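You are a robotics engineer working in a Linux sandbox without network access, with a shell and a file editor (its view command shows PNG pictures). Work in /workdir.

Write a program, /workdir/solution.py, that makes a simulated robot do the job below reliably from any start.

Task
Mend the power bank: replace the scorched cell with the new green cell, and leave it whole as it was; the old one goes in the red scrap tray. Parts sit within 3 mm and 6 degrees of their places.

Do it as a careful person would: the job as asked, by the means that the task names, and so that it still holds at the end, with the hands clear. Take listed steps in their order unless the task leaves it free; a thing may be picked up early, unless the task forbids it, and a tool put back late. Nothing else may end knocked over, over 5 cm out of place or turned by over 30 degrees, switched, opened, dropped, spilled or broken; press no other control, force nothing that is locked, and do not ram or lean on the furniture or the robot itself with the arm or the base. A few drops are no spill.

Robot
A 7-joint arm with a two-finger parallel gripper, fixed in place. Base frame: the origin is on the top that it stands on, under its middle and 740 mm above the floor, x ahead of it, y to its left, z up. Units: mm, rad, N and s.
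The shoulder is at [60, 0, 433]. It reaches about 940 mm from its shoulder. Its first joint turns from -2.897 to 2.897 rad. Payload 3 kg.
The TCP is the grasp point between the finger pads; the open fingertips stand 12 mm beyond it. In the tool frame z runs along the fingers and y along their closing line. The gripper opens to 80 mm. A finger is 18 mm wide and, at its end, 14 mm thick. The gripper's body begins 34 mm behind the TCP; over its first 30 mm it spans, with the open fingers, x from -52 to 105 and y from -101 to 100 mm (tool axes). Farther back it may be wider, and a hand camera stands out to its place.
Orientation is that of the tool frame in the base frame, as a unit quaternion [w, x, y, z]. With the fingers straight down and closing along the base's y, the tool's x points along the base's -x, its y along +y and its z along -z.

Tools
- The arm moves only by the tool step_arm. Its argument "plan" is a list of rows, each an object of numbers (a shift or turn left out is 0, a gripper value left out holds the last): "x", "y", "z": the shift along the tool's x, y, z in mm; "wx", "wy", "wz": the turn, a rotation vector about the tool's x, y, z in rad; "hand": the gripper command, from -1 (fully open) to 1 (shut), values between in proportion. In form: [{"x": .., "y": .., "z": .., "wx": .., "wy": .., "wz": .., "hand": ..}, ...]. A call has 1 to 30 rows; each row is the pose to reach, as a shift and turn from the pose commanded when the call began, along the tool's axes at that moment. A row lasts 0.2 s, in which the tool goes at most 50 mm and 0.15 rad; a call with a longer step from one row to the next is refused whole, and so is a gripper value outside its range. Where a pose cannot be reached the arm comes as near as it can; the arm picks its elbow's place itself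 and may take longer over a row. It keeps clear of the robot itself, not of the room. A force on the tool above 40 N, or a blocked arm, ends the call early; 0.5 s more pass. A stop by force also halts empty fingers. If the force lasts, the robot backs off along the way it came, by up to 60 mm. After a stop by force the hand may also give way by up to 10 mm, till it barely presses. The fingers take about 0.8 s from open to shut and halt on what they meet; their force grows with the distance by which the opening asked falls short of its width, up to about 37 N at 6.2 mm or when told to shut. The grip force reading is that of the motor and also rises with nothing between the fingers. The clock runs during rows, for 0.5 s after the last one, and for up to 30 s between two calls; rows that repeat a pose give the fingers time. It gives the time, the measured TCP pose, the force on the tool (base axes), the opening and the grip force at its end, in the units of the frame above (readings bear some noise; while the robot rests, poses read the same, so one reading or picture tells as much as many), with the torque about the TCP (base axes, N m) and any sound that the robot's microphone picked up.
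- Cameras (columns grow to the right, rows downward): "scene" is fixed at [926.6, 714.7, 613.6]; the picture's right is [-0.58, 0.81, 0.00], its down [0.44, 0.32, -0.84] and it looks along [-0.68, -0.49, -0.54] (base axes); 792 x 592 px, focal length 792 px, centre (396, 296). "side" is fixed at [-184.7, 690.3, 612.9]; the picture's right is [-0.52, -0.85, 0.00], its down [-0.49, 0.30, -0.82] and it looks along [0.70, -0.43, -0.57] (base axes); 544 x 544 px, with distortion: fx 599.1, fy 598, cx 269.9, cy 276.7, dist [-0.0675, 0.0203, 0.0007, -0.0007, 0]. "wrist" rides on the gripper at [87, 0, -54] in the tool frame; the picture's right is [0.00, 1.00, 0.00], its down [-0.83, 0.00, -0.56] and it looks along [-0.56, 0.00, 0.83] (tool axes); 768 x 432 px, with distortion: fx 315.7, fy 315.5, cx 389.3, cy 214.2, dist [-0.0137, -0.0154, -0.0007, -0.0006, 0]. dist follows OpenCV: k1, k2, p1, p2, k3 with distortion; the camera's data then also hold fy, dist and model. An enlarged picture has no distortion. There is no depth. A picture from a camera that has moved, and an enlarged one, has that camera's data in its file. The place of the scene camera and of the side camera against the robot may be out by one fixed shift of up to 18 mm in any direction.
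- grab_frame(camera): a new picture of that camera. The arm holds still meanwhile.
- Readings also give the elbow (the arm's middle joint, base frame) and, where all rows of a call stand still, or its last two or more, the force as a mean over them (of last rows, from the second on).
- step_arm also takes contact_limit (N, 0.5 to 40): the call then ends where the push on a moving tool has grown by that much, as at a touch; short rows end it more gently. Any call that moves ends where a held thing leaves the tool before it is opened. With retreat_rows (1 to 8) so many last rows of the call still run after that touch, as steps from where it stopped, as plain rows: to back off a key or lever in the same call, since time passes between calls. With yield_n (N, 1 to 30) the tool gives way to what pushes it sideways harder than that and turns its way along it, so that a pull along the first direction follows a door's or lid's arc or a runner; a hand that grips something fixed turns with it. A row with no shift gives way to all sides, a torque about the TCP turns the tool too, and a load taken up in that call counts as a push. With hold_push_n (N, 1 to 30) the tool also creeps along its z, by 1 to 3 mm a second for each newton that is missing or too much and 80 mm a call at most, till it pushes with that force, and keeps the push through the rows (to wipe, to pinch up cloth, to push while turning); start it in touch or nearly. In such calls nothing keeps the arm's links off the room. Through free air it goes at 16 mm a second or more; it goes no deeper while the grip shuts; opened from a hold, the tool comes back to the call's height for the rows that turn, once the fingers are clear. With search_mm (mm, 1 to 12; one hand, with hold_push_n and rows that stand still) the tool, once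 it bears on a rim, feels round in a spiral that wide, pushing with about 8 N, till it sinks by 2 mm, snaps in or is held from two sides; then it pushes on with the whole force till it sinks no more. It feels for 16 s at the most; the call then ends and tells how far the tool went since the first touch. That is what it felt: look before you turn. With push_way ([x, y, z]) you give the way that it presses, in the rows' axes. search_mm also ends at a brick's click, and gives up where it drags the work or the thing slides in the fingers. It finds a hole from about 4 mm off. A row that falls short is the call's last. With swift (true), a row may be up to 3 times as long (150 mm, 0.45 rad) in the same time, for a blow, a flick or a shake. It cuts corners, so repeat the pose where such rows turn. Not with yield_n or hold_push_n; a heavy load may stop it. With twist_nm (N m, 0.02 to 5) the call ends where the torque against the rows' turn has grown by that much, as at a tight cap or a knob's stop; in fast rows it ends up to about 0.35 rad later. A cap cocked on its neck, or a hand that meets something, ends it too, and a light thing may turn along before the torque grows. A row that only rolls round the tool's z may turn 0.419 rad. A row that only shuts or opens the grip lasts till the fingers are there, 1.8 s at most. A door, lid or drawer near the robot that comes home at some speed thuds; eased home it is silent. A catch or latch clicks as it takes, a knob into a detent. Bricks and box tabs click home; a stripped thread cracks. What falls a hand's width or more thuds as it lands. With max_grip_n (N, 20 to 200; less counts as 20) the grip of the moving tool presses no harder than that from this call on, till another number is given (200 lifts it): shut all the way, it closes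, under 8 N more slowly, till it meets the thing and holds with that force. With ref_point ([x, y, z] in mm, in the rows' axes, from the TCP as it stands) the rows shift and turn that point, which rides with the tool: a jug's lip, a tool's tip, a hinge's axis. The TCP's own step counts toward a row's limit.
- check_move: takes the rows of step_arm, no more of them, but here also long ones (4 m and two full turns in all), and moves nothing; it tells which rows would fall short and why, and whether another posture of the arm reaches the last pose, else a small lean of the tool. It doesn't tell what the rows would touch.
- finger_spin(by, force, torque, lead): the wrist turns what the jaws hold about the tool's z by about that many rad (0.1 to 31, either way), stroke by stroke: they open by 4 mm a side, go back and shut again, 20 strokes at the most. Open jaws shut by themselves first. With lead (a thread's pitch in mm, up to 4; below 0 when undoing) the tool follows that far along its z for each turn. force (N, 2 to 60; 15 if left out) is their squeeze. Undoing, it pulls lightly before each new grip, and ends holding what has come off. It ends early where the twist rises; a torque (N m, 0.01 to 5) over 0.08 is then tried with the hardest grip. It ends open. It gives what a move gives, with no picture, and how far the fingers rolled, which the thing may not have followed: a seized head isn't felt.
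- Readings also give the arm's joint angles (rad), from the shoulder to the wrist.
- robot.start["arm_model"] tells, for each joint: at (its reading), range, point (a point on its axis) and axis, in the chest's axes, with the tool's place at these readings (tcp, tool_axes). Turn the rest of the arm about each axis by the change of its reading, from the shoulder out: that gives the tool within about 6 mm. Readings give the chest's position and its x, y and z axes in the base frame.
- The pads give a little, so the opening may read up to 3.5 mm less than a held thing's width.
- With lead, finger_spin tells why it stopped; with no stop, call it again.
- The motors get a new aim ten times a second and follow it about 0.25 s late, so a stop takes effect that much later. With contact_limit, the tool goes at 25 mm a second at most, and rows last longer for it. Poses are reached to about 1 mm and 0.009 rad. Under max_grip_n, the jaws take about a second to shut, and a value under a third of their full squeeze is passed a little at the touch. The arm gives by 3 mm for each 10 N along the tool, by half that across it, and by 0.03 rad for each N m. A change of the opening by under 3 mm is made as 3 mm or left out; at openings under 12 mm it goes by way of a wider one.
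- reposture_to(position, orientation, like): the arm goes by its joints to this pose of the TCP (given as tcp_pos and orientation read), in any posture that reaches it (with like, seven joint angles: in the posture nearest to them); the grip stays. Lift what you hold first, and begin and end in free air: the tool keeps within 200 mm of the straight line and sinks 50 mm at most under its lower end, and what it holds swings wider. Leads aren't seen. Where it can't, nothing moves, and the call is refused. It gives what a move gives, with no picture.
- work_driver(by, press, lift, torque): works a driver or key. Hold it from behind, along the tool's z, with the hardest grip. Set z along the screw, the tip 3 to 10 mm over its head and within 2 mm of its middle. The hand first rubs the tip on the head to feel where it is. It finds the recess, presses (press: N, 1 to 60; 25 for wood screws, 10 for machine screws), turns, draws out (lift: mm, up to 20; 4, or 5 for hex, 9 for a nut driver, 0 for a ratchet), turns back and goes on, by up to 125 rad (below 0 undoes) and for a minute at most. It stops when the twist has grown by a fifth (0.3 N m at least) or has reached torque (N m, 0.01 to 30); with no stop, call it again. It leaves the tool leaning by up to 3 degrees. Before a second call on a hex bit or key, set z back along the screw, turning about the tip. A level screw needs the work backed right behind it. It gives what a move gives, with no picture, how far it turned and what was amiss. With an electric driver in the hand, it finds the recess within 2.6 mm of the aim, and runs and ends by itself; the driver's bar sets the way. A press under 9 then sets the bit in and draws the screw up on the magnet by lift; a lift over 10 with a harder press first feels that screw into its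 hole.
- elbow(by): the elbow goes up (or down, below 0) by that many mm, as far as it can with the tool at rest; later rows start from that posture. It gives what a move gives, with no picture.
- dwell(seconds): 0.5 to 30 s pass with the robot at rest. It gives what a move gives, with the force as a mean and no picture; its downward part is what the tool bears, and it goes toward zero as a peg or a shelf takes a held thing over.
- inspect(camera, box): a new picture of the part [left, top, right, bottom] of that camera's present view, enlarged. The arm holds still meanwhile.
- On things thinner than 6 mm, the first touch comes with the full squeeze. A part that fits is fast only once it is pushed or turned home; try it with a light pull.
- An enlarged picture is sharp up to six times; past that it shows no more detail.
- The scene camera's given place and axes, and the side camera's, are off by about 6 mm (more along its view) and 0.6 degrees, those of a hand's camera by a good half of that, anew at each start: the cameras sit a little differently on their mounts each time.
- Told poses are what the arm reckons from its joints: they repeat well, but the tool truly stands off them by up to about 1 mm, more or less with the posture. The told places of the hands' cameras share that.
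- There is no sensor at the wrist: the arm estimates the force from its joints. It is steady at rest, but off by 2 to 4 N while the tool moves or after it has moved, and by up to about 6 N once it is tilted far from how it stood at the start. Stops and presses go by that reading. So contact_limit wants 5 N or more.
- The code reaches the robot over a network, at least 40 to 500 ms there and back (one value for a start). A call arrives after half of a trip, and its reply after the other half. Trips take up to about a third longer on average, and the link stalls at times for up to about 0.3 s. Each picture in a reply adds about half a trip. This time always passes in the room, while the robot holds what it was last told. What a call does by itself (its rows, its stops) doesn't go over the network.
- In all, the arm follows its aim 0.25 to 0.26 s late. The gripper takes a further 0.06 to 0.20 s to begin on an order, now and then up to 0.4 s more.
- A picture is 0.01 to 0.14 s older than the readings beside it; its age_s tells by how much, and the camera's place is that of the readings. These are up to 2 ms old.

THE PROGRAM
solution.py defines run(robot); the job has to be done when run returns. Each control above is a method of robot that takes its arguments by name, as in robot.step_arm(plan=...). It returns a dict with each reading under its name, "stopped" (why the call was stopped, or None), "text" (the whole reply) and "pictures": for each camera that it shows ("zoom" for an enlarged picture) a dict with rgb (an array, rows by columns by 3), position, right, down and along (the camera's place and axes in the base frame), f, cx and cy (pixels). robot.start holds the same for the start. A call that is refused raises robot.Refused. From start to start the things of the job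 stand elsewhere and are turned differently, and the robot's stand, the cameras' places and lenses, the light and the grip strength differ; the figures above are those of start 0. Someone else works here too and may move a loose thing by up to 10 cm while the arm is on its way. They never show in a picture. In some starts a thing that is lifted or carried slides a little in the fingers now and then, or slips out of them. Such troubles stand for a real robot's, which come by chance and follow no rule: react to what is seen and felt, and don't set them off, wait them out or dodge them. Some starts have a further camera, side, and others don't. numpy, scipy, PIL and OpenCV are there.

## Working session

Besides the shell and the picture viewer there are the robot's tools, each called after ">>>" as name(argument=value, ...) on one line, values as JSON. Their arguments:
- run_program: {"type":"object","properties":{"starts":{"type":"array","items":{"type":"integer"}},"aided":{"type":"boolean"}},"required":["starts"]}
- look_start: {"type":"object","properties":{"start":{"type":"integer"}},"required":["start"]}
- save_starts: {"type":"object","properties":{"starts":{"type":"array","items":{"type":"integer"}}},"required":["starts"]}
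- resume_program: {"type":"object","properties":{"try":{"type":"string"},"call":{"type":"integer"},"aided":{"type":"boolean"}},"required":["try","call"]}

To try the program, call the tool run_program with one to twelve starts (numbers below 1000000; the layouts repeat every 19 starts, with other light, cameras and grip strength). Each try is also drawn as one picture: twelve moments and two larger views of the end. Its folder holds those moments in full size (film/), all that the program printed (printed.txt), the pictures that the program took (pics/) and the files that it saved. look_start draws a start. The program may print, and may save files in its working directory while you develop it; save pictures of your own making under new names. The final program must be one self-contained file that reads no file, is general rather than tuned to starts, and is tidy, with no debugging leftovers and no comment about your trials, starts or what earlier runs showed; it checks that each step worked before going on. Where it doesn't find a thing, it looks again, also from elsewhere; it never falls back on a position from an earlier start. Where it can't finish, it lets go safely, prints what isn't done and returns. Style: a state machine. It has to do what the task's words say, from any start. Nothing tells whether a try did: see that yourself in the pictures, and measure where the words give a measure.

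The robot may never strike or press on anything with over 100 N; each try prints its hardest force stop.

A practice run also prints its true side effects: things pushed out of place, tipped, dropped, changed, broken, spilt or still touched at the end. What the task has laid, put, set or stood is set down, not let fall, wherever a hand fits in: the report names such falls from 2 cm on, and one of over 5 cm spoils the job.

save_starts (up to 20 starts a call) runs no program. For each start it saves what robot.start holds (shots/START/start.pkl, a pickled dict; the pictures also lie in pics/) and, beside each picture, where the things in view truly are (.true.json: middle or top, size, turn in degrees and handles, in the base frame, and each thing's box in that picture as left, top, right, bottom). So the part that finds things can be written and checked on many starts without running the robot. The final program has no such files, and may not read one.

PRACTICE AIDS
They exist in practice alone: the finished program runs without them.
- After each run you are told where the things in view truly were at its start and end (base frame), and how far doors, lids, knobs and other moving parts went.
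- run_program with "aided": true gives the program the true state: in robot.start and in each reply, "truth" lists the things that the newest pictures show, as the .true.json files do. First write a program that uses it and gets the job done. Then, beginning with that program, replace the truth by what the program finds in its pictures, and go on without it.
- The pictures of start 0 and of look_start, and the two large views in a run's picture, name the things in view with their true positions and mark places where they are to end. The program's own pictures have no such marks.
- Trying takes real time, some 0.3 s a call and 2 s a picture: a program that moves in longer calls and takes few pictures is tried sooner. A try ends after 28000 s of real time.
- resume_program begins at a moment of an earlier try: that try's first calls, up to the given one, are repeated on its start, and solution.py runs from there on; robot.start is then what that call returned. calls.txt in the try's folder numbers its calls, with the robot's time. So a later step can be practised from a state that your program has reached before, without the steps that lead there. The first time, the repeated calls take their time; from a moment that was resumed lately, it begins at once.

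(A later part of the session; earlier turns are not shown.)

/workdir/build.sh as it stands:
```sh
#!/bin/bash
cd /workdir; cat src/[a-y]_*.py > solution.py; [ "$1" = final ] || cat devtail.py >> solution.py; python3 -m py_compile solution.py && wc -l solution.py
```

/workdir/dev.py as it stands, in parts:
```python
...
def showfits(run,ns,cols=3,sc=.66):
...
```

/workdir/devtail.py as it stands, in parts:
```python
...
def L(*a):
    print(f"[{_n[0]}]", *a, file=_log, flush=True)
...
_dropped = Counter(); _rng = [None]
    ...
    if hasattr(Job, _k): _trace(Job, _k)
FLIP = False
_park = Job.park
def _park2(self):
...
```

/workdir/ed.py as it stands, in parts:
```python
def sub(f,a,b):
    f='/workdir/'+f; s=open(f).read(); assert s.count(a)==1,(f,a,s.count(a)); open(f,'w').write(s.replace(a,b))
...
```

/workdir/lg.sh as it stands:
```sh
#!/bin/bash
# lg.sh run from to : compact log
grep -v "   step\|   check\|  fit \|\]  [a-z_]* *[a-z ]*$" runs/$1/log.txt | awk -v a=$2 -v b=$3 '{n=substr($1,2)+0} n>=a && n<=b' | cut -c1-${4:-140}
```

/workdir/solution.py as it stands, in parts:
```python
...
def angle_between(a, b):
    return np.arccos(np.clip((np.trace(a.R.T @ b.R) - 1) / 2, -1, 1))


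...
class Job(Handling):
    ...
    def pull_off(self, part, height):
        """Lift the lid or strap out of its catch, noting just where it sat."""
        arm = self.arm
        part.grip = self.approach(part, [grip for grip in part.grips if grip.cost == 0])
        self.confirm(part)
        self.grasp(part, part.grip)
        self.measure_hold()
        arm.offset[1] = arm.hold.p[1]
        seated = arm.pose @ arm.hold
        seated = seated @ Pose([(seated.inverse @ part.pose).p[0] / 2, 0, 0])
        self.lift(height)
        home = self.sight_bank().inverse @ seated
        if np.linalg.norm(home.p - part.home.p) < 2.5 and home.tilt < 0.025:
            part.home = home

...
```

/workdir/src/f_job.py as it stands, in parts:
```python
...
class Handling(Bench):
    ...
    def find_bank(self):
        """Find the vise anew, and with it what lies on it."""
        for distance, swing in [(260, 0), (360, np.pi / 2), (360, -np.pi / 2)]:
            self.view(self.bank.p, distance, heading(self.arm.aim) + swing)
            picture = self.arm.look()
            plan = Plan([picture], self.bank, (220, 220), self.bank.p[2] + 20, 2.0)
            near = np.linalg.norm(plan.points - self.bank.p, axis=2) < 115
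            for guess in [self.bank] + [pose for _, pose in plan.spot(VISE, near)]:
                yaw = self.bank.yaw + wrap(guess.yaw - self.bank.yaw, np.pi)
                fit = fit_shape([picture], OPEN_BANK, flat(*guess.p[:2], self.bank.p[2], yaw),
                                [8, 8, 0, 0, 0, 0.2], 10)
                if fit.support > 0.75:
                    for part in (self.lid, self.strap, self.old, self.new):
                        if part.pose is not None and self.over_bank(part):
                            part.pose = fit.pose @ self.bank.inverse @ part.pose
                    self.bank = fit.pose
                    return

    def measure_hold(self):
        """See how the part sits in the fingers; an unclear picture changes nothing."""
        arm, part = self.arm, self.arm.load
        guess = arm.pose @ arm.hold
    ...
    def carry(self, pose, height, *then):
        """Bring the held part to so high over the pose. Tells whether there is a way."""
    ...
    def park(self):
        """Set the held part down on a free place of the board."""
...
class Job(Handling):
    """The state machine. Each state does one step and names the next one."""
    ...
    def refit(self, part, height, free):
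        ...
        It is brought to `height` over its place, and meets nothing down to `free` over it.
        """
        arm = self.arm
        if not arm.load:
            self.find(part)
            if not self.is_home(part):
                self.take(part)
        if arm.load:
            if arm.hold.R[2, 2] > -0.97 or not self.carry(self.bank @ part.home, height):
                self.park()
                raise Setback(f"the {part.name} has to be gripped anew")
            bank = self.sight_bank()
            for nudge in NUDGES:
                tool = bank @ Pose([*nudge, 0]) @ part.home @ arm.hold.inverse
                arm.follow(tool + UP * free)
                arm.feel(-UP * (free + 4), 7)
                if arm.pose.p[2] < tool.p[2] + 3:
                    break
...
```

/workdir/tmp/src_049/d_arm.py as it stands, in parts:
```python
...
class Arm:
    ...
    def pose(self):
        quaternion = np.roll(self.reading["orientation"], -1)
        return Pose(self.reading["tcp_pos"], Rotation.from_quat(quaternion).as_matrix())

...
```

```bash
cd /workdir; python3 -c "
exec(open('dev.py').read())
showfits('052_start33',[199,202,214,215,218,221])
"; cat src/e_bench.py
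```

```text
# ---------------------------------------------------------------------- grips

# The tool's pose in the part's frame; the grip of least cost is the one to prefer.
Grip = namedtuple("Grip", "pose width opening cost")


def either_way(pose, width, opening, cost=0.0):
    """A grip from above at the pose, with the camera toward either end."""
    return [Grip(pose @ HAND_DOWN @ way, width, opening, cost) for way in (Pose(), HALF_TURN)]


def same_way(a, b):
    """Whether two grips don't turn the camera toward opposite ends of the part."""
    return a.pose.R[0, 0] * b.pose.R[0, 0] >= 0


def across(y, z):
    """The place of a grip whose fingers close along the part's x."""
    return flat(0, y, z, np.pi / 2)


def lid_grips():
    """From above; from aslant by an end, to right it in two quarter turns; or to shift it."""
    width = 58.6
    for x, z, opening in product((0, 18, -18, 38, -38), (-10, 1), (74, 65)):
        cost = abs(x) / 50 + (z + 10) / 8 + (74 - opening) / 10
        yield from either_way(Pose([x, 0, z]), width, opening, cost)
        yield from either_way(LID_UNDERSIDE @ Pose([x, 0, z]), width, opening, cost + 20)
    for side, (pitch, z) in product((1, -1), [(np.pi / 4, -7), (3 * np.pi / 4, -20)]):
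        yield from either_way(Pose([side * 35, 0, z]) @ turn(y=side * pitch), width, 72, 6 * pitch)


def strap_grips():
    """By its ends or across it; from aslant, to right it when it has toppled; or to shift it."""
    length, width, thickness = 47.0, 14.5, 5.0
    plate, middle = Pose([0, 0, -3]), Pose([0, 0, -7.85])
    for opening in (60, 53):
        yield from either_way(Pose([0, 0, 3.6]), length, opening, (60 - opening) / 10)
    for y in (0, 13, -13):
        yield from either_way(across(y, 4.5), width, 25, 1.5 + abs(y) / 13)
    for y, roll in product((0, 10, -10), (0.45, -0.45)):
        yield from either_way(plate @ Pose([0, y, 0]) @ turn(x=roll) @ across(0, 8), width, 25, 4)
    for side, pitch in product((1, -1), np.arange(0.2, 3.2, 0.07)):
        for x, z in [(3.5, 9.5), (7.8, 10.8)]:
            pose = plate @ turn(y=side * pitch) @ Pose([side * x, 0, z])
            yield from either_way(pose, length, 56, 2 + 2 * pitch + x / 5)
    for y in (0, 13, -13, 22, -22):
        yield from either_way(plate @ turn(y=np.pi) @ across(y, 10.5), width, 25, 9)
    for side, pitch in product((1, -1), (np.pi / 2, 1.28)):
        sideways = turn(y=side * pitch)
        yield from either_way(middle @ sideways @ across(0, 7), width, 25, 11 - pitch)
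        for y, z in product((17, -17, 24, -24), (10, 15)):
            cost = 10 - pitch + z / 10
            yield from either_way(plate @ sideways @ across(y, z), thickness, 14, cost)


# A finger is thicker than the gap between the cells, so in the bank a cell is
# held with the hand leaning outward and the tips just past the cell's middle.
CELL_RADIUS = 9.2
CELL_WIDTH, CELL_LENGTH = 17.0, 64.0    # as the jaws read them
BAY_LEAN = np.radians(22)
BAY_OPENING = 22.5
BAY_DEPTH = 2.7
BAY_GRIP_X = -4.0                       # between the clips and the strap's post


def lean(seat):
    return turn(x=-np.sign(seat.p[1]) * BAY_LEAN)


def bay_grips(seat):
    pose = lean(seat) @ Pose([BAY_GRIP_X, 0, FINGERTIP - BAY_DEPTH])
    return either_way(pose, CELL_WIDTH, BAY_OPENING, 1.5)


def cell_grips():
    """Grips that suit the bank, then others to shift a cell that leaves no room for those."""
    for roll, opening in [(0, 32), (0, 25), (0.12, 25), (-0.12, 25), (0.21, 24), (-0.21, 24)]:
        for x in (0, 4, -5):
            pose = turn(x=roll) @ Pose([BAY_GRIP_X + x, 0, FINGERTIP - 5 + 12 * abs(roll)])
            cost = 2 * abs(roll) + (32 - opening + abs(x)) / 20
            yield from either_way(pose, CELL_WIDTH, opening, cost)
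    for seat in SEATS:
        yield from bay_grips(seat)
    for pitch in (0, 0.35, -0.35):
        slant = turn(y=pitch) @ Pose([0, 0, FINGERTIP - 4])
        for x in (0, 11, -11, 20, -20):
            cost = 3.5 + abs(x) / 40 + abs(pitch)
            yield from either_way(Pose([x, 0, 0]) @ slant, CELL_WIDTH, 26, cost)
        for y in (0, 5, -5):
            cost = 4 + abs(y) / 10 + abs(pitch)
            yield from either_way(across(y, 0) @ slant, CELL_LENGTH, 74, cost)
    for x in (BAY_GRIP_X, 7, -15):      # by the very tips, which stay above the board's cradles
        yield from either_way(Pose([x, 0, FINGERTIP + 0.5]), CELL_WIDTH, 26, 9 + abs(x) / 40)


# ------------------------------------------------------------------ the bench

Box = namedtuple("Box", "frame low high rounding", defaults=[0.0])

TABLE = Box(Pose(), (-900, -900, -500), (900, 900, 0))
BOARD = Box(Pose(), (-260, -165, -500), (260, 135, MAT))
CRADLES = [Box(Pose([x, y, 0]), (-4, -14, 0), (4, 14, 15))
           for x in (-192, -148.5) for y in (9.5, -46.5, -102.5)]
STUDS = [Box(Pose([165.5, y, 0]), (-6, -6, 0), (6, 6, 18)) for y in (-96, -63)]
LEAFLET_ZONE = Box(Pose([0, -172, 0]) @ turn(x=0.58), (-340, -300, -50), (340, 0, 350))
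VISE_BOXES = [Box(Pose(), (x0, -y, 0), (x1, y, top)) for x0, x1, y, top in [
    (-80, 80, 45, 20), (-73, 73, 18, 34),                       # foot and jaws
    (-57, 57, 30, 36), (-56, -23, 27, 44),                      # case and circuit board
    (-20, -6, 27, 52), (39, 52, 27, 52), (26, 36, 5, 52)]]      # clips and post
TRAY_WALLS = [Box(Pose(), (x0, y0, 0), (x1, y1, 26)) for x0, x1, y0, y1 in
              [(-58, -53, -35, 35), (53, 58, -35, 35), (-58, 58, -35, -31), (-58, 58, 31, 35)]]
TRAY_FLOOR = 4.0
TRAVEL_FLOOR = 40.0                     # above whatever may lie on the board
BLIND_FLOOR = 300.0                     # above whatever may stand on the table
STEEP_ENOUGH = 2.28                     # the least tilt of a hand that takes a part


def placed(boxes, pose):
    return [box._replace(frame=pose @ box.frame) for box in boxes]


def clearance(points, boxes):
    """The least distance of each set of points from the boxes, negative inside one."""
    least = np.full(points.shape[:-2], np.inf)
    columns = points.reshape(-1, 3).T
    for box in boxes:
        low, high = np.array([box.low, box.high], float)[..., None]
        local = box.frame.R.T @ (columns - box.frame.p[:, None])
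        outside = np.abs(local - (low + high) / 2) - (high - low) / 2
        distance = np.sqrt((np.maximum(outside, 0) ** 2).sum(0)) + np.minimum(outside.max(0), 0)
        least = np.minimum(least, distance.reshape(points.shape[:-1]).min(-1) - box.rounding)
    return least


def rolled_up(pose, up=UP):
    """The pose turned about its own x till its z is nearest to `up`."""
    y = unit(np.cross(up, pose.R[:, 0]))
    return Pose(pose.p, np.c_[pose.R[:, 0], y, np.cross(pose.R[:, 0], y)])


def headroom(tool, opening):
    """How high the lowest point of the hand is."""
    return (tool @ np.r_[HAND_BODY, both_fingers(opening)])[:, 2].min()


class Bench:
    """Where things are, and which ways and places are free."""

    def __init__(self, arm):
        self.arm = arm
        self.board = None
        self.bank = None
        leaning = [turn(y=0.35), turn(y=-0.35)]
        askew = [turn(x=0.45), turn(x=-0.45)]
        fallen = [turn(y=1.45), turn(y=-1.45), turn(y=np.pi)]
        self.lid = Part("lid", LID, lid_grips(), leaning + askew, LID_HOME)
        self.strap = Part("strap", STRAP, strap_grips(), fallen + askew, STRAP_HOME)
        self.old = Part("scorched cell", cell_shape("brown"), cell_grips(), leaning)
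        self.new = Part("new cell", cell_shape("green"), cell_grips(), leaning)
        self.tray = Part("scrap tray", TRAY)
        self.blocked = []               # places where something unknown was met

    def is_cell(self, part):
        return part in (self.old, self.new)

    def sound_cells(self):
        """The poses of the bank's cells that are not known to be scorched."""
        return [self.bank @ seat for seat in SEATS if seat is not self.new.home]

    def obstacles(self, target=None):
        """Boxes round all that is known, but for the part to be gripped and the load."""
        if self.board is None:
            return []
        boxes = placed(CRADLES + STUDS + [LEAFLET_ZONE], self.board) + placed(VISE_BOXES, self.bank)
        boxes += [Box(pose, (-25, 0, 0), (25, 0, 0), CELL_RADIUS) for pose in self.sound_cells()]
        for part in (self.lid, self.strap, self.old, self.new, self.tray):
            if part.pose is None or part in (target, self.arm.load):
                continue
            if part is self.tray and target and span(target.pose.p, part.pose.p) < 60:
                boxes += placed(TRAY_WALLS, part.pose)
            else:
                boxes.append(Box(part.pose, part.low, part.high))
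        return boxes

    def over_bank(self, part):
        """Whether any of the part lies on the vise."""
        outline = (self.bank.inverse @ part.pose) @ box_points(part.low, part.high)
        return clearance(outline * [1, 1, 0], VISE_BOXES[:1]) < 2

    def is_home(self, part, slack=4.0):
        """Whether the part is so near its place in the bank, and the right way round."""
        local = (self.bank @ part.home).inverse @ part.pose
        if self.is_cell(part):
            local = rolled_up(local)
        elif part is self.strap and local.R[0, 0] < 0:
            local = local @ HALF_TURN
        points = corners(part.low, part.high)
        return np.linalg.norm(local @ points - points, axis=1).max() < slack

    def hand_points(self):
        points = [HAND_BODY, both_fingers(self.arm.width)]
        if self.arm.load:
            points.append(self.arm.hold @ box_points(self.arm.load.low, self.arm.load.high))
        return np.concatenate(points)

    def room_for_hand(self, tools, opening, boxes):
        """The least gap round the fingers at these tool poses, or None where the hand can't be.

        The hand's body and the ground are known with a margin, so their gaps count thrice.
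        """
        fingers, body = (np.concatenate([tool @ points for tool in tools])
                         for points in (both_fingers(opening), HAND_BODY))
        ground = placed([BOARD, TABLE], self.board)
        rest = min(clearance(body, boxes + ground), clearance(fingers, ground))
        return min(clearance(fingers, boxes), 3 * rest) if rest > 0.3 else None

    def route(self, goal, *then):
        """The lowest free way to the goal from which the arm can go on, or None."""
        if abs(polar(goal)[2]) > np.radians(155):
            return None
        start, hand, boxes = self.arm.aim, self.hand_points(), self.obstacles()
        floor, checks = BLIND_FLOOR if self.board is None else TRAVEL_FLOOR, 0
        for height in np.arange(min(start.p[2], goal.p[2]), 420, 8):
            a = start.at_height(max(start.p[2], height))
            for b in [goal, goal.at_height(height)] if height > goal.p[2] else [goal]:
                swept = np.concatenate([pose @ hand for pose in [a] + leg(a, b, 15, 0.15)])
                if swept[:, 2].min() < floor or clearance(swept, boxes) < 7:
                    continue
                way = ([a] if height > start.p[2] else []) + ([goal] if b is goal else [b, goal])
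                if self.arm.can_follow(way + list(then)):
                    return way
                checks += 1
                if checks > 1:
                    return None
        return None

    def view(self, target, distance, yaw=None, pitch=0.5):
        """Bring the hand camera over the target, as near to the wish as it can be."""
        yaw = heading(self.arm.aim) if yaw is None else yaw
        hand, boxes, options = self.hand_points(), self.obstacles(), []
        swings = np.arange(-5, 7) * np.pi / 6
        for swing, nod, farther in product(swings, (0, -0.25, 0.25, -0.5), (0, 50)):
            pose = self.arm.vantage(target, distance + farther, yaw + swing, pitch + nod)
            options.append((abs(swing) + 4 * abs(nod) + farther / 40 + 2 * strain(pose), pose))
        for pose in cheapest_first(options)[:40]:
            points = pose @ hand
            if points[:, 2].min() > TRAVEL_FLOOR and clearance(points, boxes) > 15:
                way = self.route(pose)
                if way:
                    return self.arm.follow(*way)
        raise Setback("there is no place to look from")

    def unwind(self):
        """If the forearm has rolled over, the arm reaches little: turn it back, high up."""
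        arm = self.arm
        roll, bend = arm.reading["joint angles"][4:6]
        if arm.load or self.board is None or abs(roll) < 1.5 or bend > 0:
            return
        spot = self.board @ [0, 60, BLIND_FLOOR]
        outward = flat(*spot, polar(Pose(spot))[1])
        hand = turn(z=heading(arm.aim) - polar(arm.aim)[1]) @ HAND_DOWN
        for slant in (0.5, 0.3, 0.7):
            way = self.route(outward @ turn(y=-slant) @ hand)
            if way:
                arm.follow(*way)
                return arm.reposture(outward @ hand)

    def set_down_postures(self, part):
        """How the hand can set the held part on level 0 and how it will then lie, upright first."""
        tool = self.arm.hold.inverse
        for side in np.array([0, 1, -1, 2]) * np.pi / 2:
            for slant, gap in product((0, 0.1, -0.1, 0.2, -0.2, 0.3, -0.3), (0, 3)):
                posture = part.resting(turn(y=side + slant), gap)
                if headroom(posture @ tool, part.width + 14) > 1 and (posture @ tool).tilt > 2:
                    yield posture, part.resting(turn(y=side), 0)
                    break

    def stands(self, part):
        """Level tops for the part, each with the obstacles there and its cost.

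        On the parked lid the hand has room to lean, as it must to right the strap.
        """
        yield Box(self.board @ Pose([0, 0, MAT]), (-252, -140), (252, 127)), self.obstacles(), 0
        if part is self.strap and self.lid.pose.tilt < 0.03:
            yield Box(self.lid.pose, (-50, -27), (50, 27)), self.obstacles(self.lid), 100

    def free_places(self, part, posture, lying):
        """Where the held part can be set down, each with the tool's pose to take it up again."""
        reserved = list(self.blocked)
        if part is not self.new and self.new.pose is not None:
            reserved.append(Box(self.new.pose, (-50, -35, -9), (50, 35, 9)))
        tool = posture @ self.arm.hold.inverse
        grips = [grip for grip in part.grips if (lying @ grip.pose).tilt > STEEP_ENOUGH
                 and headroom(lying @ grip.pose, grip.opening) > 1]
        if not grips:
            return []
        grip = min(grips, key=lambda grip: grip.cost - (grip is part.grip)
                   + 0.01 * angle_between(tool, lying @ grip.pose))
        tools = tool, lying @ grip.pose
        outline = lying @ box_points(part.low, part.high, 12)
        bodies = [(outline, 1), (tools[0] @ both_fingers(min(part.width + 14, WIDE_OPEN)), 1),
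                  (tools[1] @ both_fingers(grip.opening), 1),
                  (tools[0] @ HAND_BODY, 3), (tools[1] @ HAND_BODY, 3)]
        # The lid stays in line with the bank, so that it can't tip off it sideways.
        # Small parts go to the open side, away from the leaflet and the cradles.
        low, high = (-30, 24) if part is self.lid else (48, 84)
        options = []
        for (top, boxes, cost), yaw in product(self.stands(part), np.arange(-3, 5) * np.pi / 4):
            spots = np.array(list(product(range(-240, 241, 12), range(-120, 121, 12), [0])))
            there = (spots[:, None] + turn(z=yaw) @ outline)[..., :2]
            gaps = np.where(((there > top.low) & (there < top.high)).all((1, 2)), 22.0, 0.0)
            for points, weight in bodies:
                spots, gaps = spots[gaps > 5], gaps[gaps > 5]
                there = top.frame @ (spots[:, None] + turn(z=yaw) @ points)
                gaps = np.minimum(gaps, weight * clearance(there, boxes + reserved))
            for spot, gap in zip(spots[gaps > 5], gaps[gaps > 5]):
                place = top.frame @ flat(*spot, yaw)
                awkward = sum(strain(place @ tool) for tool in tools)
                far = span(place.p, self.bank.p) + 0.3 * span(place.p, self.arm.aim.p)
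                astray = max(low - spot[1], spot[1] - high, 0)
                demerit = far + 2 * astray + 40 * abs(yaw) - 7 * gap + 1000 * np.cbrt(awkward)
                if awkward < 3:
                    options.append((cost + demerit, (place @ posture, place @ tools[1])))
        return cheapest_first(options)
```

View /workdir/tmp/m.png

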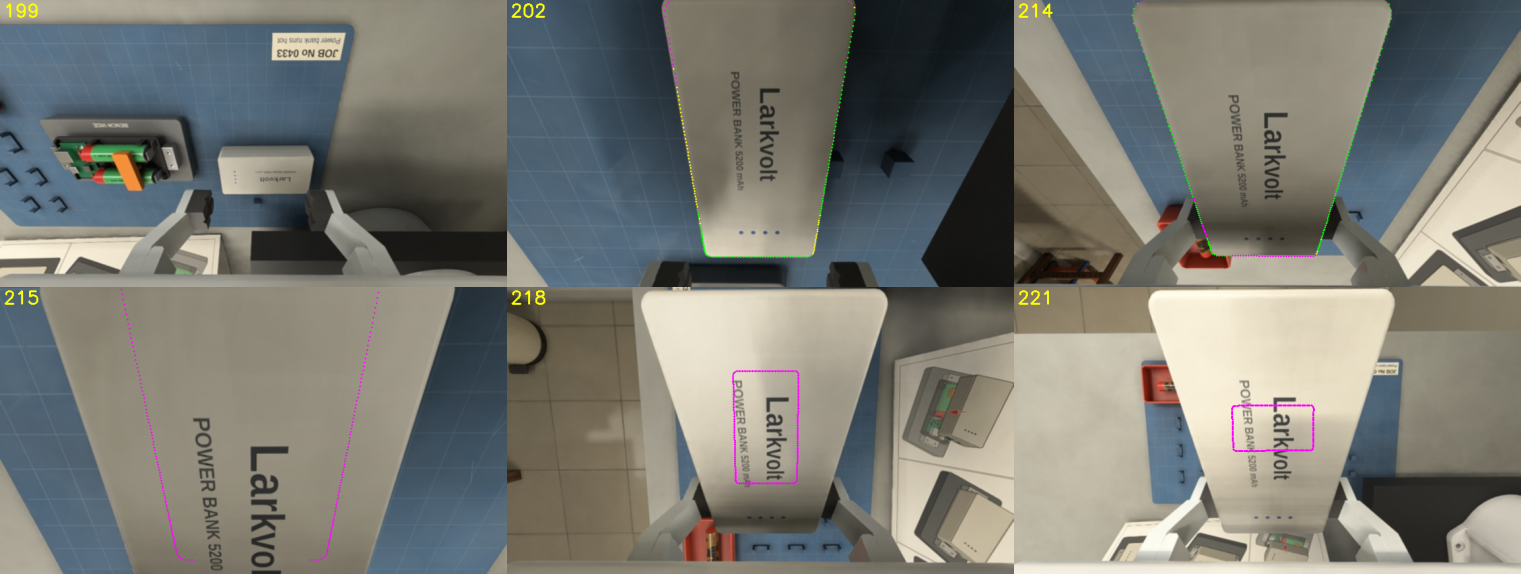

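```bash
cd /workdir; sed -n 284,318p src/f_job.py; cat ed.py; cat drops.sh; cat st.sh
```

```text
    def park(self):
        """Set the held part down on a free place of the board."""
        part = self.arm.load
        for posture, lying in self.set_down_postures(part):
            tried = []
            for pose, regrasp in self.free_places(part, posture, lying):
                if len(tried) == 25 or any(
                        span(pose.p, other.p) <= 35 and angle_between(pose, other) <= 0.1
                        for other in tried):
                    continue
                if self.carry(pose, CARRY_HEIGHT, regrasp):
                    return self.set_down(pose, min(part.width + 14, WIDE_OPEN))
                tried.append(pose)
        raise Setback(f"there is no place for the {part.name}")

    def press_home(self, part):
        """Press on the middle of the lid or strap with the shut fingertips."""
        arm = self.arm
        self.approach(part, either_way(Pose([0, 0, FINGERTIP]), 0, 0))
        arm.jaws(0)
        arm.feel(-UP * (HOVER - 6), 7, 5)
        arm.feel(-UP * 22, 28, 1.0)
        arm.follow(arm.aim + UP * HOVER)
        part.views = []


# -------------------------------------------------------------------- the job

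CALIBRATION_VIEWS = [                   # wrist turn, pitch, sidestep, distance
    (-1.7, 0.5, 80, 190), (-0.9, 0.0, -80, 170), (0.0, 0.5, -100, 170), (0.0, -0.1, 90, 170),
    (1.0, 0.3, 0, 150), (1.8, 0.0, 60, 170), (1.8, 0.55, -70, 200)]
LID_CLEAR = 33.0                        # so high over its place a part is clear of the bank
STRAP_CLEAR = 19.0
NUDGES = [(0, 0), (0.5, 0.6), (-0.5, -0.6), (0, 0), (0.7, -0.5), (-0.7, 0.5),
def sub(f,a,b):
    f='/workdir/'+f; s=open(f).read(); assert s.count(a)==1,(f,a,s.count(a)); open(f,'w').write(s.replace(a,b))
def between(f,a,b,new):
    f='/workdir/'+f; s=open(f).read(); i=s.index(a); j=s.index(b,i) if b else len(s); open(f,'w').write(s[:i]+new+s[j:])
A,B,V,D,E,J,T='src/a_core.py','src/b_shapes.py','src/c_vision.py','src/d_arm.py','src/e_bench.py','src/f_job.py','devtail.py'
#!/bin/bash
# usage: drops.sh '{"lid":2}' hazard salt
cd /workdir; ./build.sh; echo "DROPS = $1; HAZARD = $2; SALT = $3" >> solution.py
#!/bin/bash
awk -v a=$2 -v b=$3 '{n=substr($1,2)+0} n>=a && n<=b' runs/$1/log.txt | cut -c1-${4:-170}
```

```bash
cd /workdir; cat src/a_core.py src/b_shapes.py src/d_arm.py
```

```text
"""Mend the power bank: swap its scorched cell for the new green one.

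Lengths are in mm, angles in rad, forces in N. The bank frame has its origin
on the table under the middle of the lid, x away from the USB end and z up.
"""
import re
from collections import Counter, namedtuple
from contextlib import suppress
from itertools import product

import cv2
import numpy as np
from scipy.spatial import ConvexHull
from scipy.spatial.transform import Rotation

UP = np.array([0.0, 0.0, 1.0])


# ---------------------------------------------------------------- rigid poses

class Pose:
    """A rigid transform. `a @ b` chains poses, `a @ points` moves points."""

    def __init__(self, p=(0, 0, 0), R=None):
        self.p = np.array(p, float)
        self.R = np.eye(3) if R is None else np.array(R, float)

    @classmethod
    def of(cls, six):
        """The pose of a shift followed by a rotation vector."""
        return cls(six[:3], cv2.Rodrigues(np.array(six[3:6], float))[0])

    def __matmul__(self, other):
        if isinstance(other, Pose):
            return Pose(self.R @ other.p + self.p, self.R @ other.R)
        return np.asarray(other, float) @ self.R.T + self.p

    def __add__(self, shift):
        return Pose(self.p + shift, self.R)

    @property
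    def inverse(self):
        return Pose(-self.R.T @ self.p, self.R.T)

    @property
    def six(self):
        return np.r_[self.p, Rotation.from_matrix(self.R).as_rotvec()]

    @property
    def yaw(self):
        return np.arctan2(self.R[1, 0], self.R[0, 0])

    @property
    def tilt(self):
        return np.arccos(np.clip(self.R[2, 2], -1, 1))

    def at_height(self, z):
        return Pose([self.p[0], self.p[1], z], self.R)


def turn(x=0.0, y=0.0, z=0.0):
    return Pose.of([0, 0, 0, x, y, z])


def flat(x, y, z, yaw=0.0):
    return Pose.of([x, y, z, 0, 0, yaw])


def wrap(angle, period=2 * np.pi):
    return (angle + period / 2) % period - period / 2


def unit(v):
    return v / np.linalg.norm(v, axis=-1, keepdims=True)


def span(a, b):
    """The level distance between two points."""
    return float(np.hypot(a[0] - b[0], a[1] - b[1]))


def angle_between(a, b):
    return np.arccos(np.clip((np.trace(a.R.T @ b.R) - 1) / 2, -1, 1))


def box_points(low, high, spacing=10.0):
    axes = [np.linspace(a, b, int((b - a) / spacing) + 2) for a, b in zip(low, high)]
    return np.stack(np.meshgrid(*axes), -1).reshape(-1, 3)


def corners(low, high):
    return np.array(list(product(*zip(low, high))), float)


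def cheapest_first(options):
    """The choices of (cost, choice) pairs."""
    return [choice for _, choice in sorted(options, key=lambda option: option[0])]


HAND_DOWN = turn(y=np.pi)       # fingers down, the hand camera looking along +x
HALF_TURN = turn(z=np.pi)


# --------------------------------------------------------------------- shapes

class Solid:
    """A convex piece of a thing, and the colour by which its outline shows.

    A `faint` one shows only against the thing's other pieces.
    """

    def __init__(self, points, colour=None, faint=False):
        self.points = np.array(points, float)
        self.colour = colour
        self.faint = faint
        self.faces = np.unique(ConvexHull(self.points).equations.round(4), axis=0)

    def hides(self, eye, points):
        """Which sight lines from the eye to the points pass through it."""
        start = self.faces[:, :3] @ eye + self.faces[:, 3] + 0.25
        slope = (points - eye) @ self.faces[:, :3].T
        with np.errstate(divide="ignore", invalid="ignore"):
            cross = -start / slope
        enter = np.where(slope < 0, cross, 0).max(1)
        leave = np.where(slope >= 0, cross, 1).min(1)
        return enter < np.minimum(leave, 1)


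def ring(length, width, radius, z, steps=6):
    """Points round a level rectangle with rounded corners."""
    points = []
    for k, (sx, sy) in enumerate([(1, 1), (-1, 1), (-1, -1), (1, -1)]):
        for a in (k + np.linspace(0, 1, steps)) * np.pi / 2:
            points.append([sx * (length / 2 - radius) + radius * np.cos(a),
                           sy * (width / 2 - radius) + radius * np.sin(a), z])
    return points


def block(length, width, bottom, top, radius, bevel=0.0):
    """Points of a block with rounded corners and a rounded upper edge."""
    points = ring(length, width, radius, bottom)
    for a in np.linspace(0, np.pi / 2, 5 if bevel else 1):
        inset = bevel * (1 - np.cos(a))
        points += ring(length - 2 * inset, width - 2 * inset, max(radius - inset, 0.05),
                       top - bevel * (1 - np.sin(a)))
    return points


def peg(radius, bottom, top):
    """Points of a cylinder along z."""
    return [point for z in (bottom, top) for point in ring(2 * radius, 2 * radius, radius, z, 9)]


def rod(x0, x1, radius):
    """Points of a cylinder along x."""
    return [[x, radius * np.cos(a), radius * np.sin(a)]
            for x in (x0, x1) for a in np.arange(32) * np.pi / 16]


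def cell_shape(colour):
    return [Solid(rod(-21.5, 31.8, 9.15), colour),
            Solid(rod(-31.1, -21.5, 9.22) + rod(-32, -31.1, 8.35), "red"),
            Solid(rod(31.8, 32.6, 9.1), "not " + colour, faint=True)]


class Part:
    """A movable thing: its shape, how it may lie and be gripped, and where it was last seen."""

    def __init__(self, name, shape, grips=(), toppled=(), home=None):
        self.name = name
        self.shape = shape
        self.grips = sorted(grips, key=lambda grip: grip.cost)
        self.postures = [Pose(), *toppled]
        self.home = home                # its place in the bank frame
        self.grip = None                # the one that is known to serve there
        self.width = 0.0                # between the fingers
        self.points = np.concatenate([solid.points for solid in shape])
        self.low, self.high = self.points.min(0), self.points.max(0)
        self.middle = (self.low + self.high) / 2
        self.pose = None
        self.views = []                 # the pictures that the pose was taken from

    def resting(self, pose, level):
        """The pose shifted up or down till the part stands on the level."""
        return pose + UP * (level - (pose @ self.points)[:, 2].min())


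# The lid and the strap have their origin in the middle of their top, a cell in
# its middle with the red plus end toward -x, the tray in the middle of its foot.
LID_DEPTH = 27.1
LID = [Solid(block(114, 59.1, -LID_DEPTH, 0, 3.9, 2.2), "white")]
STRAP = [Solid(block(15.7, 47.7, -6, 0, 1.8, 0.5), "orange"), Solid(peg(5.2, -15.7, -6), "orange"),
         Solid(peg(2.4, -15.7, -15.6), "not orange", faint=True)]       # plate, socket and hole
TRAY = [Solid(ring(115.3, 70.5, 8.6, 24.3) + ring(112, 67, 5, 0), "red")]
SCRAP = [Solid(rod(-21.5, 32.6, 9.15), "not red")]     # a cell as it shows in the tray
MAT = 6.0                               # top of the blue board, in the bank frame
LID_HOME = Pose([0, 0, 63.0])
LID_UNDERSIDE = Pose([0, 0, -LID_DEPTH]) @ turn(y=np.pi)
STRAP_HOME = Pose([31.3, 0, 60.5])
SEATS = [Pose([16.0, side * 15.55, 44.4]) for side in (1, -1)]
VISE = [Solid(block(159.3, 89.5, MAT, 20.5, 5.6), "not blue"), Solid(block(146, 40, 21, 35, 1))]
CLOSED_BANK = VISE + [Solid(LID_HOME @ LID[0].points, "white"), Solid(block(115, 60, 21, 35.5, 3))]
OPEN_BANK = VISE + [Solid(block(116, 61, 21, 42, 3)),
                    Solid(Pose([16, 0, 0]) @ block(68, 55, 42, 55, 1))]


# ------------------------------------------------------------------------ arm

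SHOULDER = np.array([60.0, 0.0, 433.0])
UPPER_ARM, FOREARM, WRIST_OFFSET = 327.0, 393.0, 88.0
WRIST = Pose([0, 0, -210])              # in the tool frame
FINGERTIP = 12.0                        # beyond the TCP
WIDE_OPEN = 80.0


class Setback(Exception):
    """A step went wrong; the program looks again and tries anew."""


class Missing(Setback):
    """A search of the whole bench was in vain."""


class Obstructed(Setback):
    """Something is in the way; it may have been moved there."""


def heading(pose):
    """The level direction in which the hand camera looks."""
    return np.arctan2(-pose.R[1, 0], -pose.R[0, 0])


def polar(pose):
    """Distance and bearing from the shoulder, and the last joint's rough turn."""
    x, y, _ = pose.p - SHOULDER
    bearing = np.arctan2(y, x)
    return np.array([np.hypot(x, y), bearing, wrap(heading(pose) - bearing - np.pi / 4)])


def strain(tool):
    """0 for a pose that the arm reaches with its elbow up, and more the less it does."""
    wrist = tool @ WRIST
    radius, bearing, twist = polar(wrist)
    outward, sideways, up = turn(z=-bearing) @ tool.R[:, 2]
    pitch = np.arctan2(outward, -up)
    out = radius - WRIST_OFFSET * np.cos(pitch)
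    down = SHOULDER[2] - wrist.p[2] + WRIST_OFFSET * np.sin(pitch)
    reach = np.hypot(out, down)
    corner = np.arccos(min((FOREARM ** 2 + reach ** 2 - UPPER_ARM ** 2) / (2 * FOREARM * reach), 1))
    fold = pitch + corner - np.arctan2(out, down) + 0.6 * abs(sideways)
    return (10 * max(fold - 0.34, 0) + max(270 - radius, radius - 720, 0) / 25
            + 3 * max(abs(twist) + 1.2 * np.arccos(min(-up, 1)) - 2.6, 0))


def leg(start, end, stride, swing):
    """Poses from start to end, round the shoulder and within the wrist's range."""
    a, b = polar(start), polar(end)
    spin = (b - a)[1:].sum()
    tilt = (Pose(R=start.R).inverse @ turn(z=-spin) @ Pose(R=end.R)).six[3:]
    length = np.linalg.norm([b[0] - a[0], (b[1] - a[1]) * max(a[0], b[0]), end.p[2] - start.p[2]])
    count = int(np.ceil(max(length / stride, (abs(spin) + np.linalg.norm(tilt)) / swing, 1)))
    poses = []
    for t in np.arange(1, count + 1) / count:
        radius, bearing, _ = a + t * (b - a)
        xy = SHOULDER[:2] + radius * np.array([np.cos(bearing), np.sin(bearing)])
        R = turn(z=t * spin).R @ start.R @ turn(*(t * tilt)).R
        poses.append(Pose([*xy, start.p[2] + t * (end.p[2] - start.p[2])], R))
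    return poses


def finger_points(opening, side):
    """Points on one finger, in the tool frame."""
    return np.array([[x, side * (opening / 2 + t * (14 + 0.4 * max(-z, 0))), z]
                     for z in (FINGERTIP, 5, -2, -10, -18, -26, -34)
                     for x in (-9, 0, 9) for t in (0, 0.5, 1)])


def both_fingers(opening):
    return np.r_[finger_points(opening, 1), finger_points(opening, -1)]


HAND_BODY = np.array(
    [[x, y, -34] for x in np.linspace(-52, 80, 8) for y in np.linspace(-102, 102, 23)]
    + [[105, y, -58] for y in np.linspace(-102, 102, 11)]
    + [[x, y, z] for x in (-52, 25, 105) for y in (-102, 0, 102) for z in (-70, -105)]
    + [[80 * np.cos(a), 80 * np.sin(a), z] for a in np.arange(8) * np.pi / 4 for z in (-170, -260)])


class Arm:
    """Moves the arm to absolute poses, and takes the hand camera's pictures."""

    def __init__(self, robot):
        self.robot = robot
        self.reading = robot.start
        self.aim = self.pose            # the commanded pose, which rows start from
        self.opening = float(robot.start["grip_width"])
        self.eye = Eye()
        self.lens = Picture(robot.start["pictures"]["wrist"], self.eye)
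        self.mount = self.pose.inverse @ self.lens.told
        self.offset = np.zeros(3)       # the true grasp point, in the tool frame
        self.load = None                # the part in the fingers
        self.hold = None                # its pose in the tool frame
        self.snapped = False            # whether a catch was last heard to close

    @property
    def pose(self):
        quaternion = np.roll(self.reading["orientation"], -1)
        return Pose(self.reading["tcp_pos"], Rotation.from_quat(quaternion).as_matrix())

    @property
    def width(self):
        return float(self.reading["grip_width"])

    def rows(self, poses):
        """The plan for the poses. Its turns run on smoothly past a half turn."""
        back, last, plan = self.aim.inverse, np.zeros(3), []
        for pose in poses:
            six = (back @ pose).six
            if np.linalg.norm(six[3:] - last) > np.pi:
                six[3:] -= 2 * np.pi * unit(six[3:])
            last = six[3:]
            plan.append(dict(zip(("x", "y", "z", "wx", "wy", "wz"), map(float, six))))
        return plan

    def send(self, plan, **options):
        self.reading = self.robot.step_arm(plan=plan, **options)
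        for line in self.reading["text"].splitlines():
            if line.startswith("heard"):
                for sound in re.findall(r"snap|pop", line):
                    self.snapped = sound == "snap"

    def step(self, poses, **options):
        """Run one call of rows. Tells whether it ended at a touch."""
        self.send(self.rows(poses), **options)
        stopped, pose = self.reading["stopped"], self.pose
        short = "out of reach" in self.reading["text"]
        miss = (poses[-1].inverse @ pose).six
        off = max(np.linalg.norm(miss[:3]), 100 * np.linalg.norm(miss[3:]))
        if stopped or short:
            self.aim = pose
        elif off > 1.5:
            self.aim = poses[-1] if options else pose
        else:
            self.aim = poses[-1] @ Pose.of(0.3 * miss)
        if self.load and abs(self.width - self.load.width) > 6:
            part, self.load = self.load, None
            part.pose, part.views = pose @ self.hold, []
            raise Setback(f"the {part.name} has left the fingers")
        if stopped and "contact_limit" not in options:
            raise Setback(f"the arm was stopped: {stopped}")
        if short and off > 3:
            raise Setback("a pose is out of reach")
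        return bool(stopped)

    def follow(self, *waypoints):
        """Go through free air, more gently with a load."""
        stride, swing = (25, 0.1) if self.load else (42, 0.14)
        poses = [self.aim]
        for waypoint in waypoints:
            poses += leg(poses[-1], waypoint, stride, swing) + [waypoint]
        for first in range(1, len(poses), 21):
            self.step(poses[first:first + 21])

    def can_follow(self, waypoints):
        poses = [self.aim]
        for waypoint in waypoints:
            poses += leg(poses[-1], waypoint, 150, 0.6)
        try:
            reply = self.robot.check_move(plan=self.rows(poses[1:]))
        except self.robot.Refused:
            return False
        return "short" not in reply["text"]

    def reposture(self, pose):
        """Go to the pose by the joints, ending with the elbow up and the forearm unturned."""
        quaternion = np.roll(Rotation.from_matrix(pose.R).as_quat(), 1)
        joints = [float(polar(pose)[1]), 0.3, 0.0, 2.1, 0.0, 0.8, -0.8]
        self.reading = self.robot.reposture_to(
            position=pose.p.tolist(), orientation=quaternion.tolist(), like=joints)
        self.aim = self.pose

    def feel(self, shift, force, stride=1.5):
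        """Move straight by the shift till a touch. Tells whether there was one."""
        count = int(min(np.ceil(np.linalg.norm(shift) / stride), 30))
        poses = [self.aim + np.multiply(shift, k / count) for k in range(1, count + 1)]
        return self.step(poses, contact_limit=force)

    def settle(self, goal, tolerance):
        """Go to a nearby pose, and correct what the readings show to be off."""
        self.follow(goal)
        for _ in range(6):
            miss = goal.p - self.pose.p
            if (np.abs(miss @ goal.R) <= tolerance).all():
                return
            self.step([self.aim + miss * 0.5])

    def jaws(self, opening):
        if abs(opening - self.opening) > 0.1:
            self.send([{"hand": float(1 - 2 * opening / WIDE_OPEN)}])
            self.opening = opening

    def release(self, opening):
        part, self.load = self.load, None
        part.pose, part.views = self.pose @ self.hold, []
        self.jaws(opening)

    def look(self, points=None):
        """A picture of the hand camera, enlarged round the points if given."""
        size = self.lens.size
        low, high = np.zeros(2), size
        if points is not None:
            pixels = self.lens.project(points, self.pose @ self.mount @ self.eye.error)
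            low, high = np.clip(pixels.min(0), 0, size), np.clip(pixels.max(0), 0, size)
        half = size * np.clip(((high - low + 12) / size).max(), 1 / 5, 1) / 2
        middle = np.clip((low + high) / 2, half, size - half)
        box = [int(round(edge)) for edge in (*(middle - half), *(middle + half))]
        data = self.robot.inspect(camera="wrist", box=box)["pictures"]["zoom"]
        hand = self.pose @ Pose(self.offset)
        screens = [(Solid(finger_points(self.width + 1, side)), hand) for side in (1, -1)]
        if self.load:
            screens += [(solid, self.pose @ self.hold) for solid in self.load.shape]
        return Picture(data, self.eye, screens)

    def vantage(self, target, distance, yaw, pitch):
        """The tool pose from which the hand camera looks straight at the target."""
        tool = turn(z=yaw) @ HAND_DOWN @ turn(y=pitch)
        camera = tool @ self.mount
        return tool + (target - distance * camera.R[:, 2] - camera.p)
```

```bash
cd /workdir; python3 - <<'E'
exec(open('ed.py').read())
sub(J,'''                    self.bank = fit.pose
                    return

    def measure_hold''','''                    self.bank = fit.pose
                    return
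        if self.arm.load:               # it may hide the vise
            self.park()

    def measure_hold''')
sub(J,'''            if arm.hold.R[2, 2] > -0.97 or not self.carry(self.bank @ part.home, height):
''','''            square = arm.hold.R[2, 2] < -0.97 and abs(arm.hold.p[0]) < 15
            if not (square and self.carry(self.bank @ part.home, height)):
''')
sub(T,'''FLIP = False
''','''FLIP = False; END = None
_take = Job.take
def _take2(self, part):
    if END is not None and part is self.lid and not _dropped["end"]:
        _dropped["end"] = 1; g = part.grips; x = _rng[0].choice(END); L("END grip", x)
        part.grips = [q for q in g if abs(q.pose.p[0] - x) < 0.1]
        try: return _take(self, part)
        finally: part.grips = g
    return _take(self, part)
Job.take = _take2
''')
E
./drops.sh '{"strap":1}' 0.22 17; awk 'length > 100' src/*.py
```

```text
1842 solution.py
```

>>> run_program(starts=[33], aided=true)

```text
start 33: the program ran to its end; ended at 279 s after 260 calls; force stops 0; side effects: none; picture: runs/053_start33/film.png
truly, at the start (base frame, mm): green cell middle [244.0, 615.0, 15.0], turned 120.0 degrees; power bank lid middle [230.0, 375.0, 49.0], turned 90.0 degrees; red scrap tray top [315.0, 560.0, 10.0], turned 90.0 degrees; clamped power bank middle [230.0, 375.0, 29.0], turned 90.0 degrees
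truly, at the end (base frame, mm): green cell middle [245.0, 359.0, 45.0], turned 90.0 degrees; power bank lid middle [230.0, 375.0, 49.0], turned 90.0 degrees; scorched cell middle [312.0, 560.0, 19.0], turned 90.0 degrees; red scrap tray top [315.0, 560.0, 10.0], turned 90.0 degrees; clamped power bank middle [230.0, 375.0, 29.0], turned 90.0 degrees; blue job board middle [215.0, 375.0, 9.0], turned 90.0 degrees; scrap tray middle [315.0, 560.0, 19.0], turned 90.0 degrees; power bank leaflet middle [-64.0, 483.0, 133.0], turned 93.0 degrees
While taking off the strap: the strap has left the fingers.
While taking off the strap: the vise has been moved.
The power bank is mended and the scorched cell is in the scrap tray.
```

```bash
cd /workdir; ./lg.sh 053_start33 70 260 150 | grep -v "hold \[" | head -70
```

```text
[74] DROP strap row 0 of 2
[74] SETBACK the strap has left the fingers
[74] REMOVE_STRAP
[77]    TRUTH {'cell strap': ([230.0, 344.0, 54.0], 87.0, 0)}
[81]   found strap [30.66, -0.41, 64.56, 7.47, -3.06, -2.92]
[91]   found strap [30.75, 0.19, 60.5, 0.0, 0.0, -2.62]
[91] SETBACK the vise has been moved
[91] REMOVE_STRAP
[93]   grip [0.   0.   3.6  3.14 0.   0.  ] [47. 60.  0.]
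[101]    TRUTH {'cell strap': ([230.0, 344.0, 55.0], 87.0, 0)}
[104]    TRUTH {'cell strap': ([230.0, 344.0, 73.0], 87.0, 0)}
[105]   home [30.53  0.14 62.    0.    0.01 -0.04]
[108]    TRUTH {'cell strap': ([314.0, 362.0, 51.0], 180.0, 0)}
[108]   carry -> True [12.0, 84.0, 21.7, 0.0, 0.0, 90.0]
[115]    TRUTH {'cell strap': ([315.0, 364.0, 14.0], 180.0, 0)}
[115] SCRAP_OLD_CELL
[118]   found scrap tray [-185.14, 84.94, 6.0, 0.0, 0.0, 0.02]
[120]   grip [-4.    3.48  8.62  2.76  0.    0.  ] [17.  22.5  1.5]
[136]    TRUTH {'scorched cell': ([246.0, 359.0, 67.0], 90.0, 3)}
[136]   offset [0.   0.26 1.37] side 15.55
[139]    TRUTH {'scorched cell': ([316.0, 558.0, 54.0], 90.0, 25)}
[139]   carry -> True [-185.14, 84.94, 19.2, 0.0, 0.0, 0.02]
[146] SCRAP_OLD_CELL
[149]    TRUTH {'scorched cell': ([312.0, 560.0, 19.0], 90.0, 45)}
[149]   found scrap tray [-185.3, 85.01, 6.0, 0.0, 0.0, -0.0]
[149]   tray_is_filled -> True
[149] INSERT_NEW_CELL
[152]   found new cell [-240.06, 13.96, 15.22, 0.0, 0.0, 29.87]
[154]   grip [-4.    0.    7.    3.14  0.    0.  ] [17. 32.  0.]
[164]    TRUTH {'green cell': ([244.0, 615.0, 53.0], 120.0, 1)}
[167]    TRUTH {'green cell': ([247.0, 358.0, 70.0], 90.0, 23)}
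[167]   carry -> True [15.54, 15.66, 44.4, -22.0, 0.0, 0.06]
[173] INSERT_NEW_CELL
[176]    TRUTH {'green cell': ([245.0, 358.0, 45.0], 90.0, 18)}
[176]   found new cell [16.75, 15.04, 44.4, 0.0, 0.0, -0.07]
[179]   cells_match -> True
[179] FIT_STRAP
[182]   found strap [11.34, 84.72, 21.7, 0.0, 0.0, 89.77]
[184]   grip [0.   0.   3.6  3.14 0.   0.  ] [47. 60.  0.]
[194]    TRUTH {'cell strap': ([315.0, 364.0, 51.0], 180.0, 1)}
[197]    TRUTH {'cell strap': ([232.0, 345.0, 73.0], 87.0, 1)}
[197]   carry -> True [30.09, 0.26, 62.0, 0.14, 0.65, -2.51]
[202]    TRUTH {'cell strap': ([231.0, 346.0, 65.0], 87.0, 1)}
[206]    TRUTH {'cell strap': ([231.0, 345.0, 65.0], 87.0, 1)}
[210]    TRUTH {'cell strap': ([229.0, 346.0, 65.0], 88.0, 0)}
[217]    TRUTH {'green cell': ([245.0, 359.0, 45.0], 90.0, 17), 'cell strap': ([230.0, 344.0, 53.0], 87.0, 0)}
[220]   found strap [31.36, 0.07, 62.0, 0.0, 0.0, -2.45]
[220] FIT_LID
[223]   found lid [168.1, 24.03, 33.1, 0.0, 0.0, -0.0]
[225]   grip [  0.     0.   -10.     3.14   0.     0.  ] [58.6 74.   0. ]
[238]    TRUTH {'power bank lid': ([255.0, 207.0, 57.0], 90.0, 0)}
[241]    TRUTH {'power bank lid': ([230.0, 375.0, 83.0], 90.0, 0)}
[241]   carry -> True [-0.52, 0.31, 63.31, 0.07, 0.03, 0.06]
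[249]    TRUTH {'power bank lid': ([230.0, 375.0, 49.0], 90.0, 0)}
[252]   found lid [0.15, 0.2, 63.31, 0.0, 0.0, -0.03]
[252] FINAL_CHECK
[255]   found scrap tray [-185.34, 85.38, 6.0, 0.0, 0.0, -0.0]
[255]   tray_is_filled -> True
[258]   found lid [-0.18, 0.34, 63.31, 0.0, 0.0, -0.01]
```

```bash
cd /workdir; python3 - <<'E'
exec(open('ed.py').read())
sub(J,'''        if np.linalg.norm(home.p - part.home.p) < 2.5 and home.tilt < 0.025:
''','''        if np.linalg.norm(home.p - part.home.p) < 2.5 and angle_between(home, part.home) < 0.025:
''')
E
./build.sh; echo "END = [-38, 38, 18, -18]; SALT = 3" >> solution.py; awk 'length > 100' src/*.py; grep -h "  home " runs/05[01]_*/log.txt | awk '{print $(NF-2),$(NF-1),$NF}' | tr -d ']' | sort -k3 -g | sed -n '1p;2p;$p'
```

```text
1842 solution.py
-0. -0. 
-0. -0. 
0. 0.01 0.01
```

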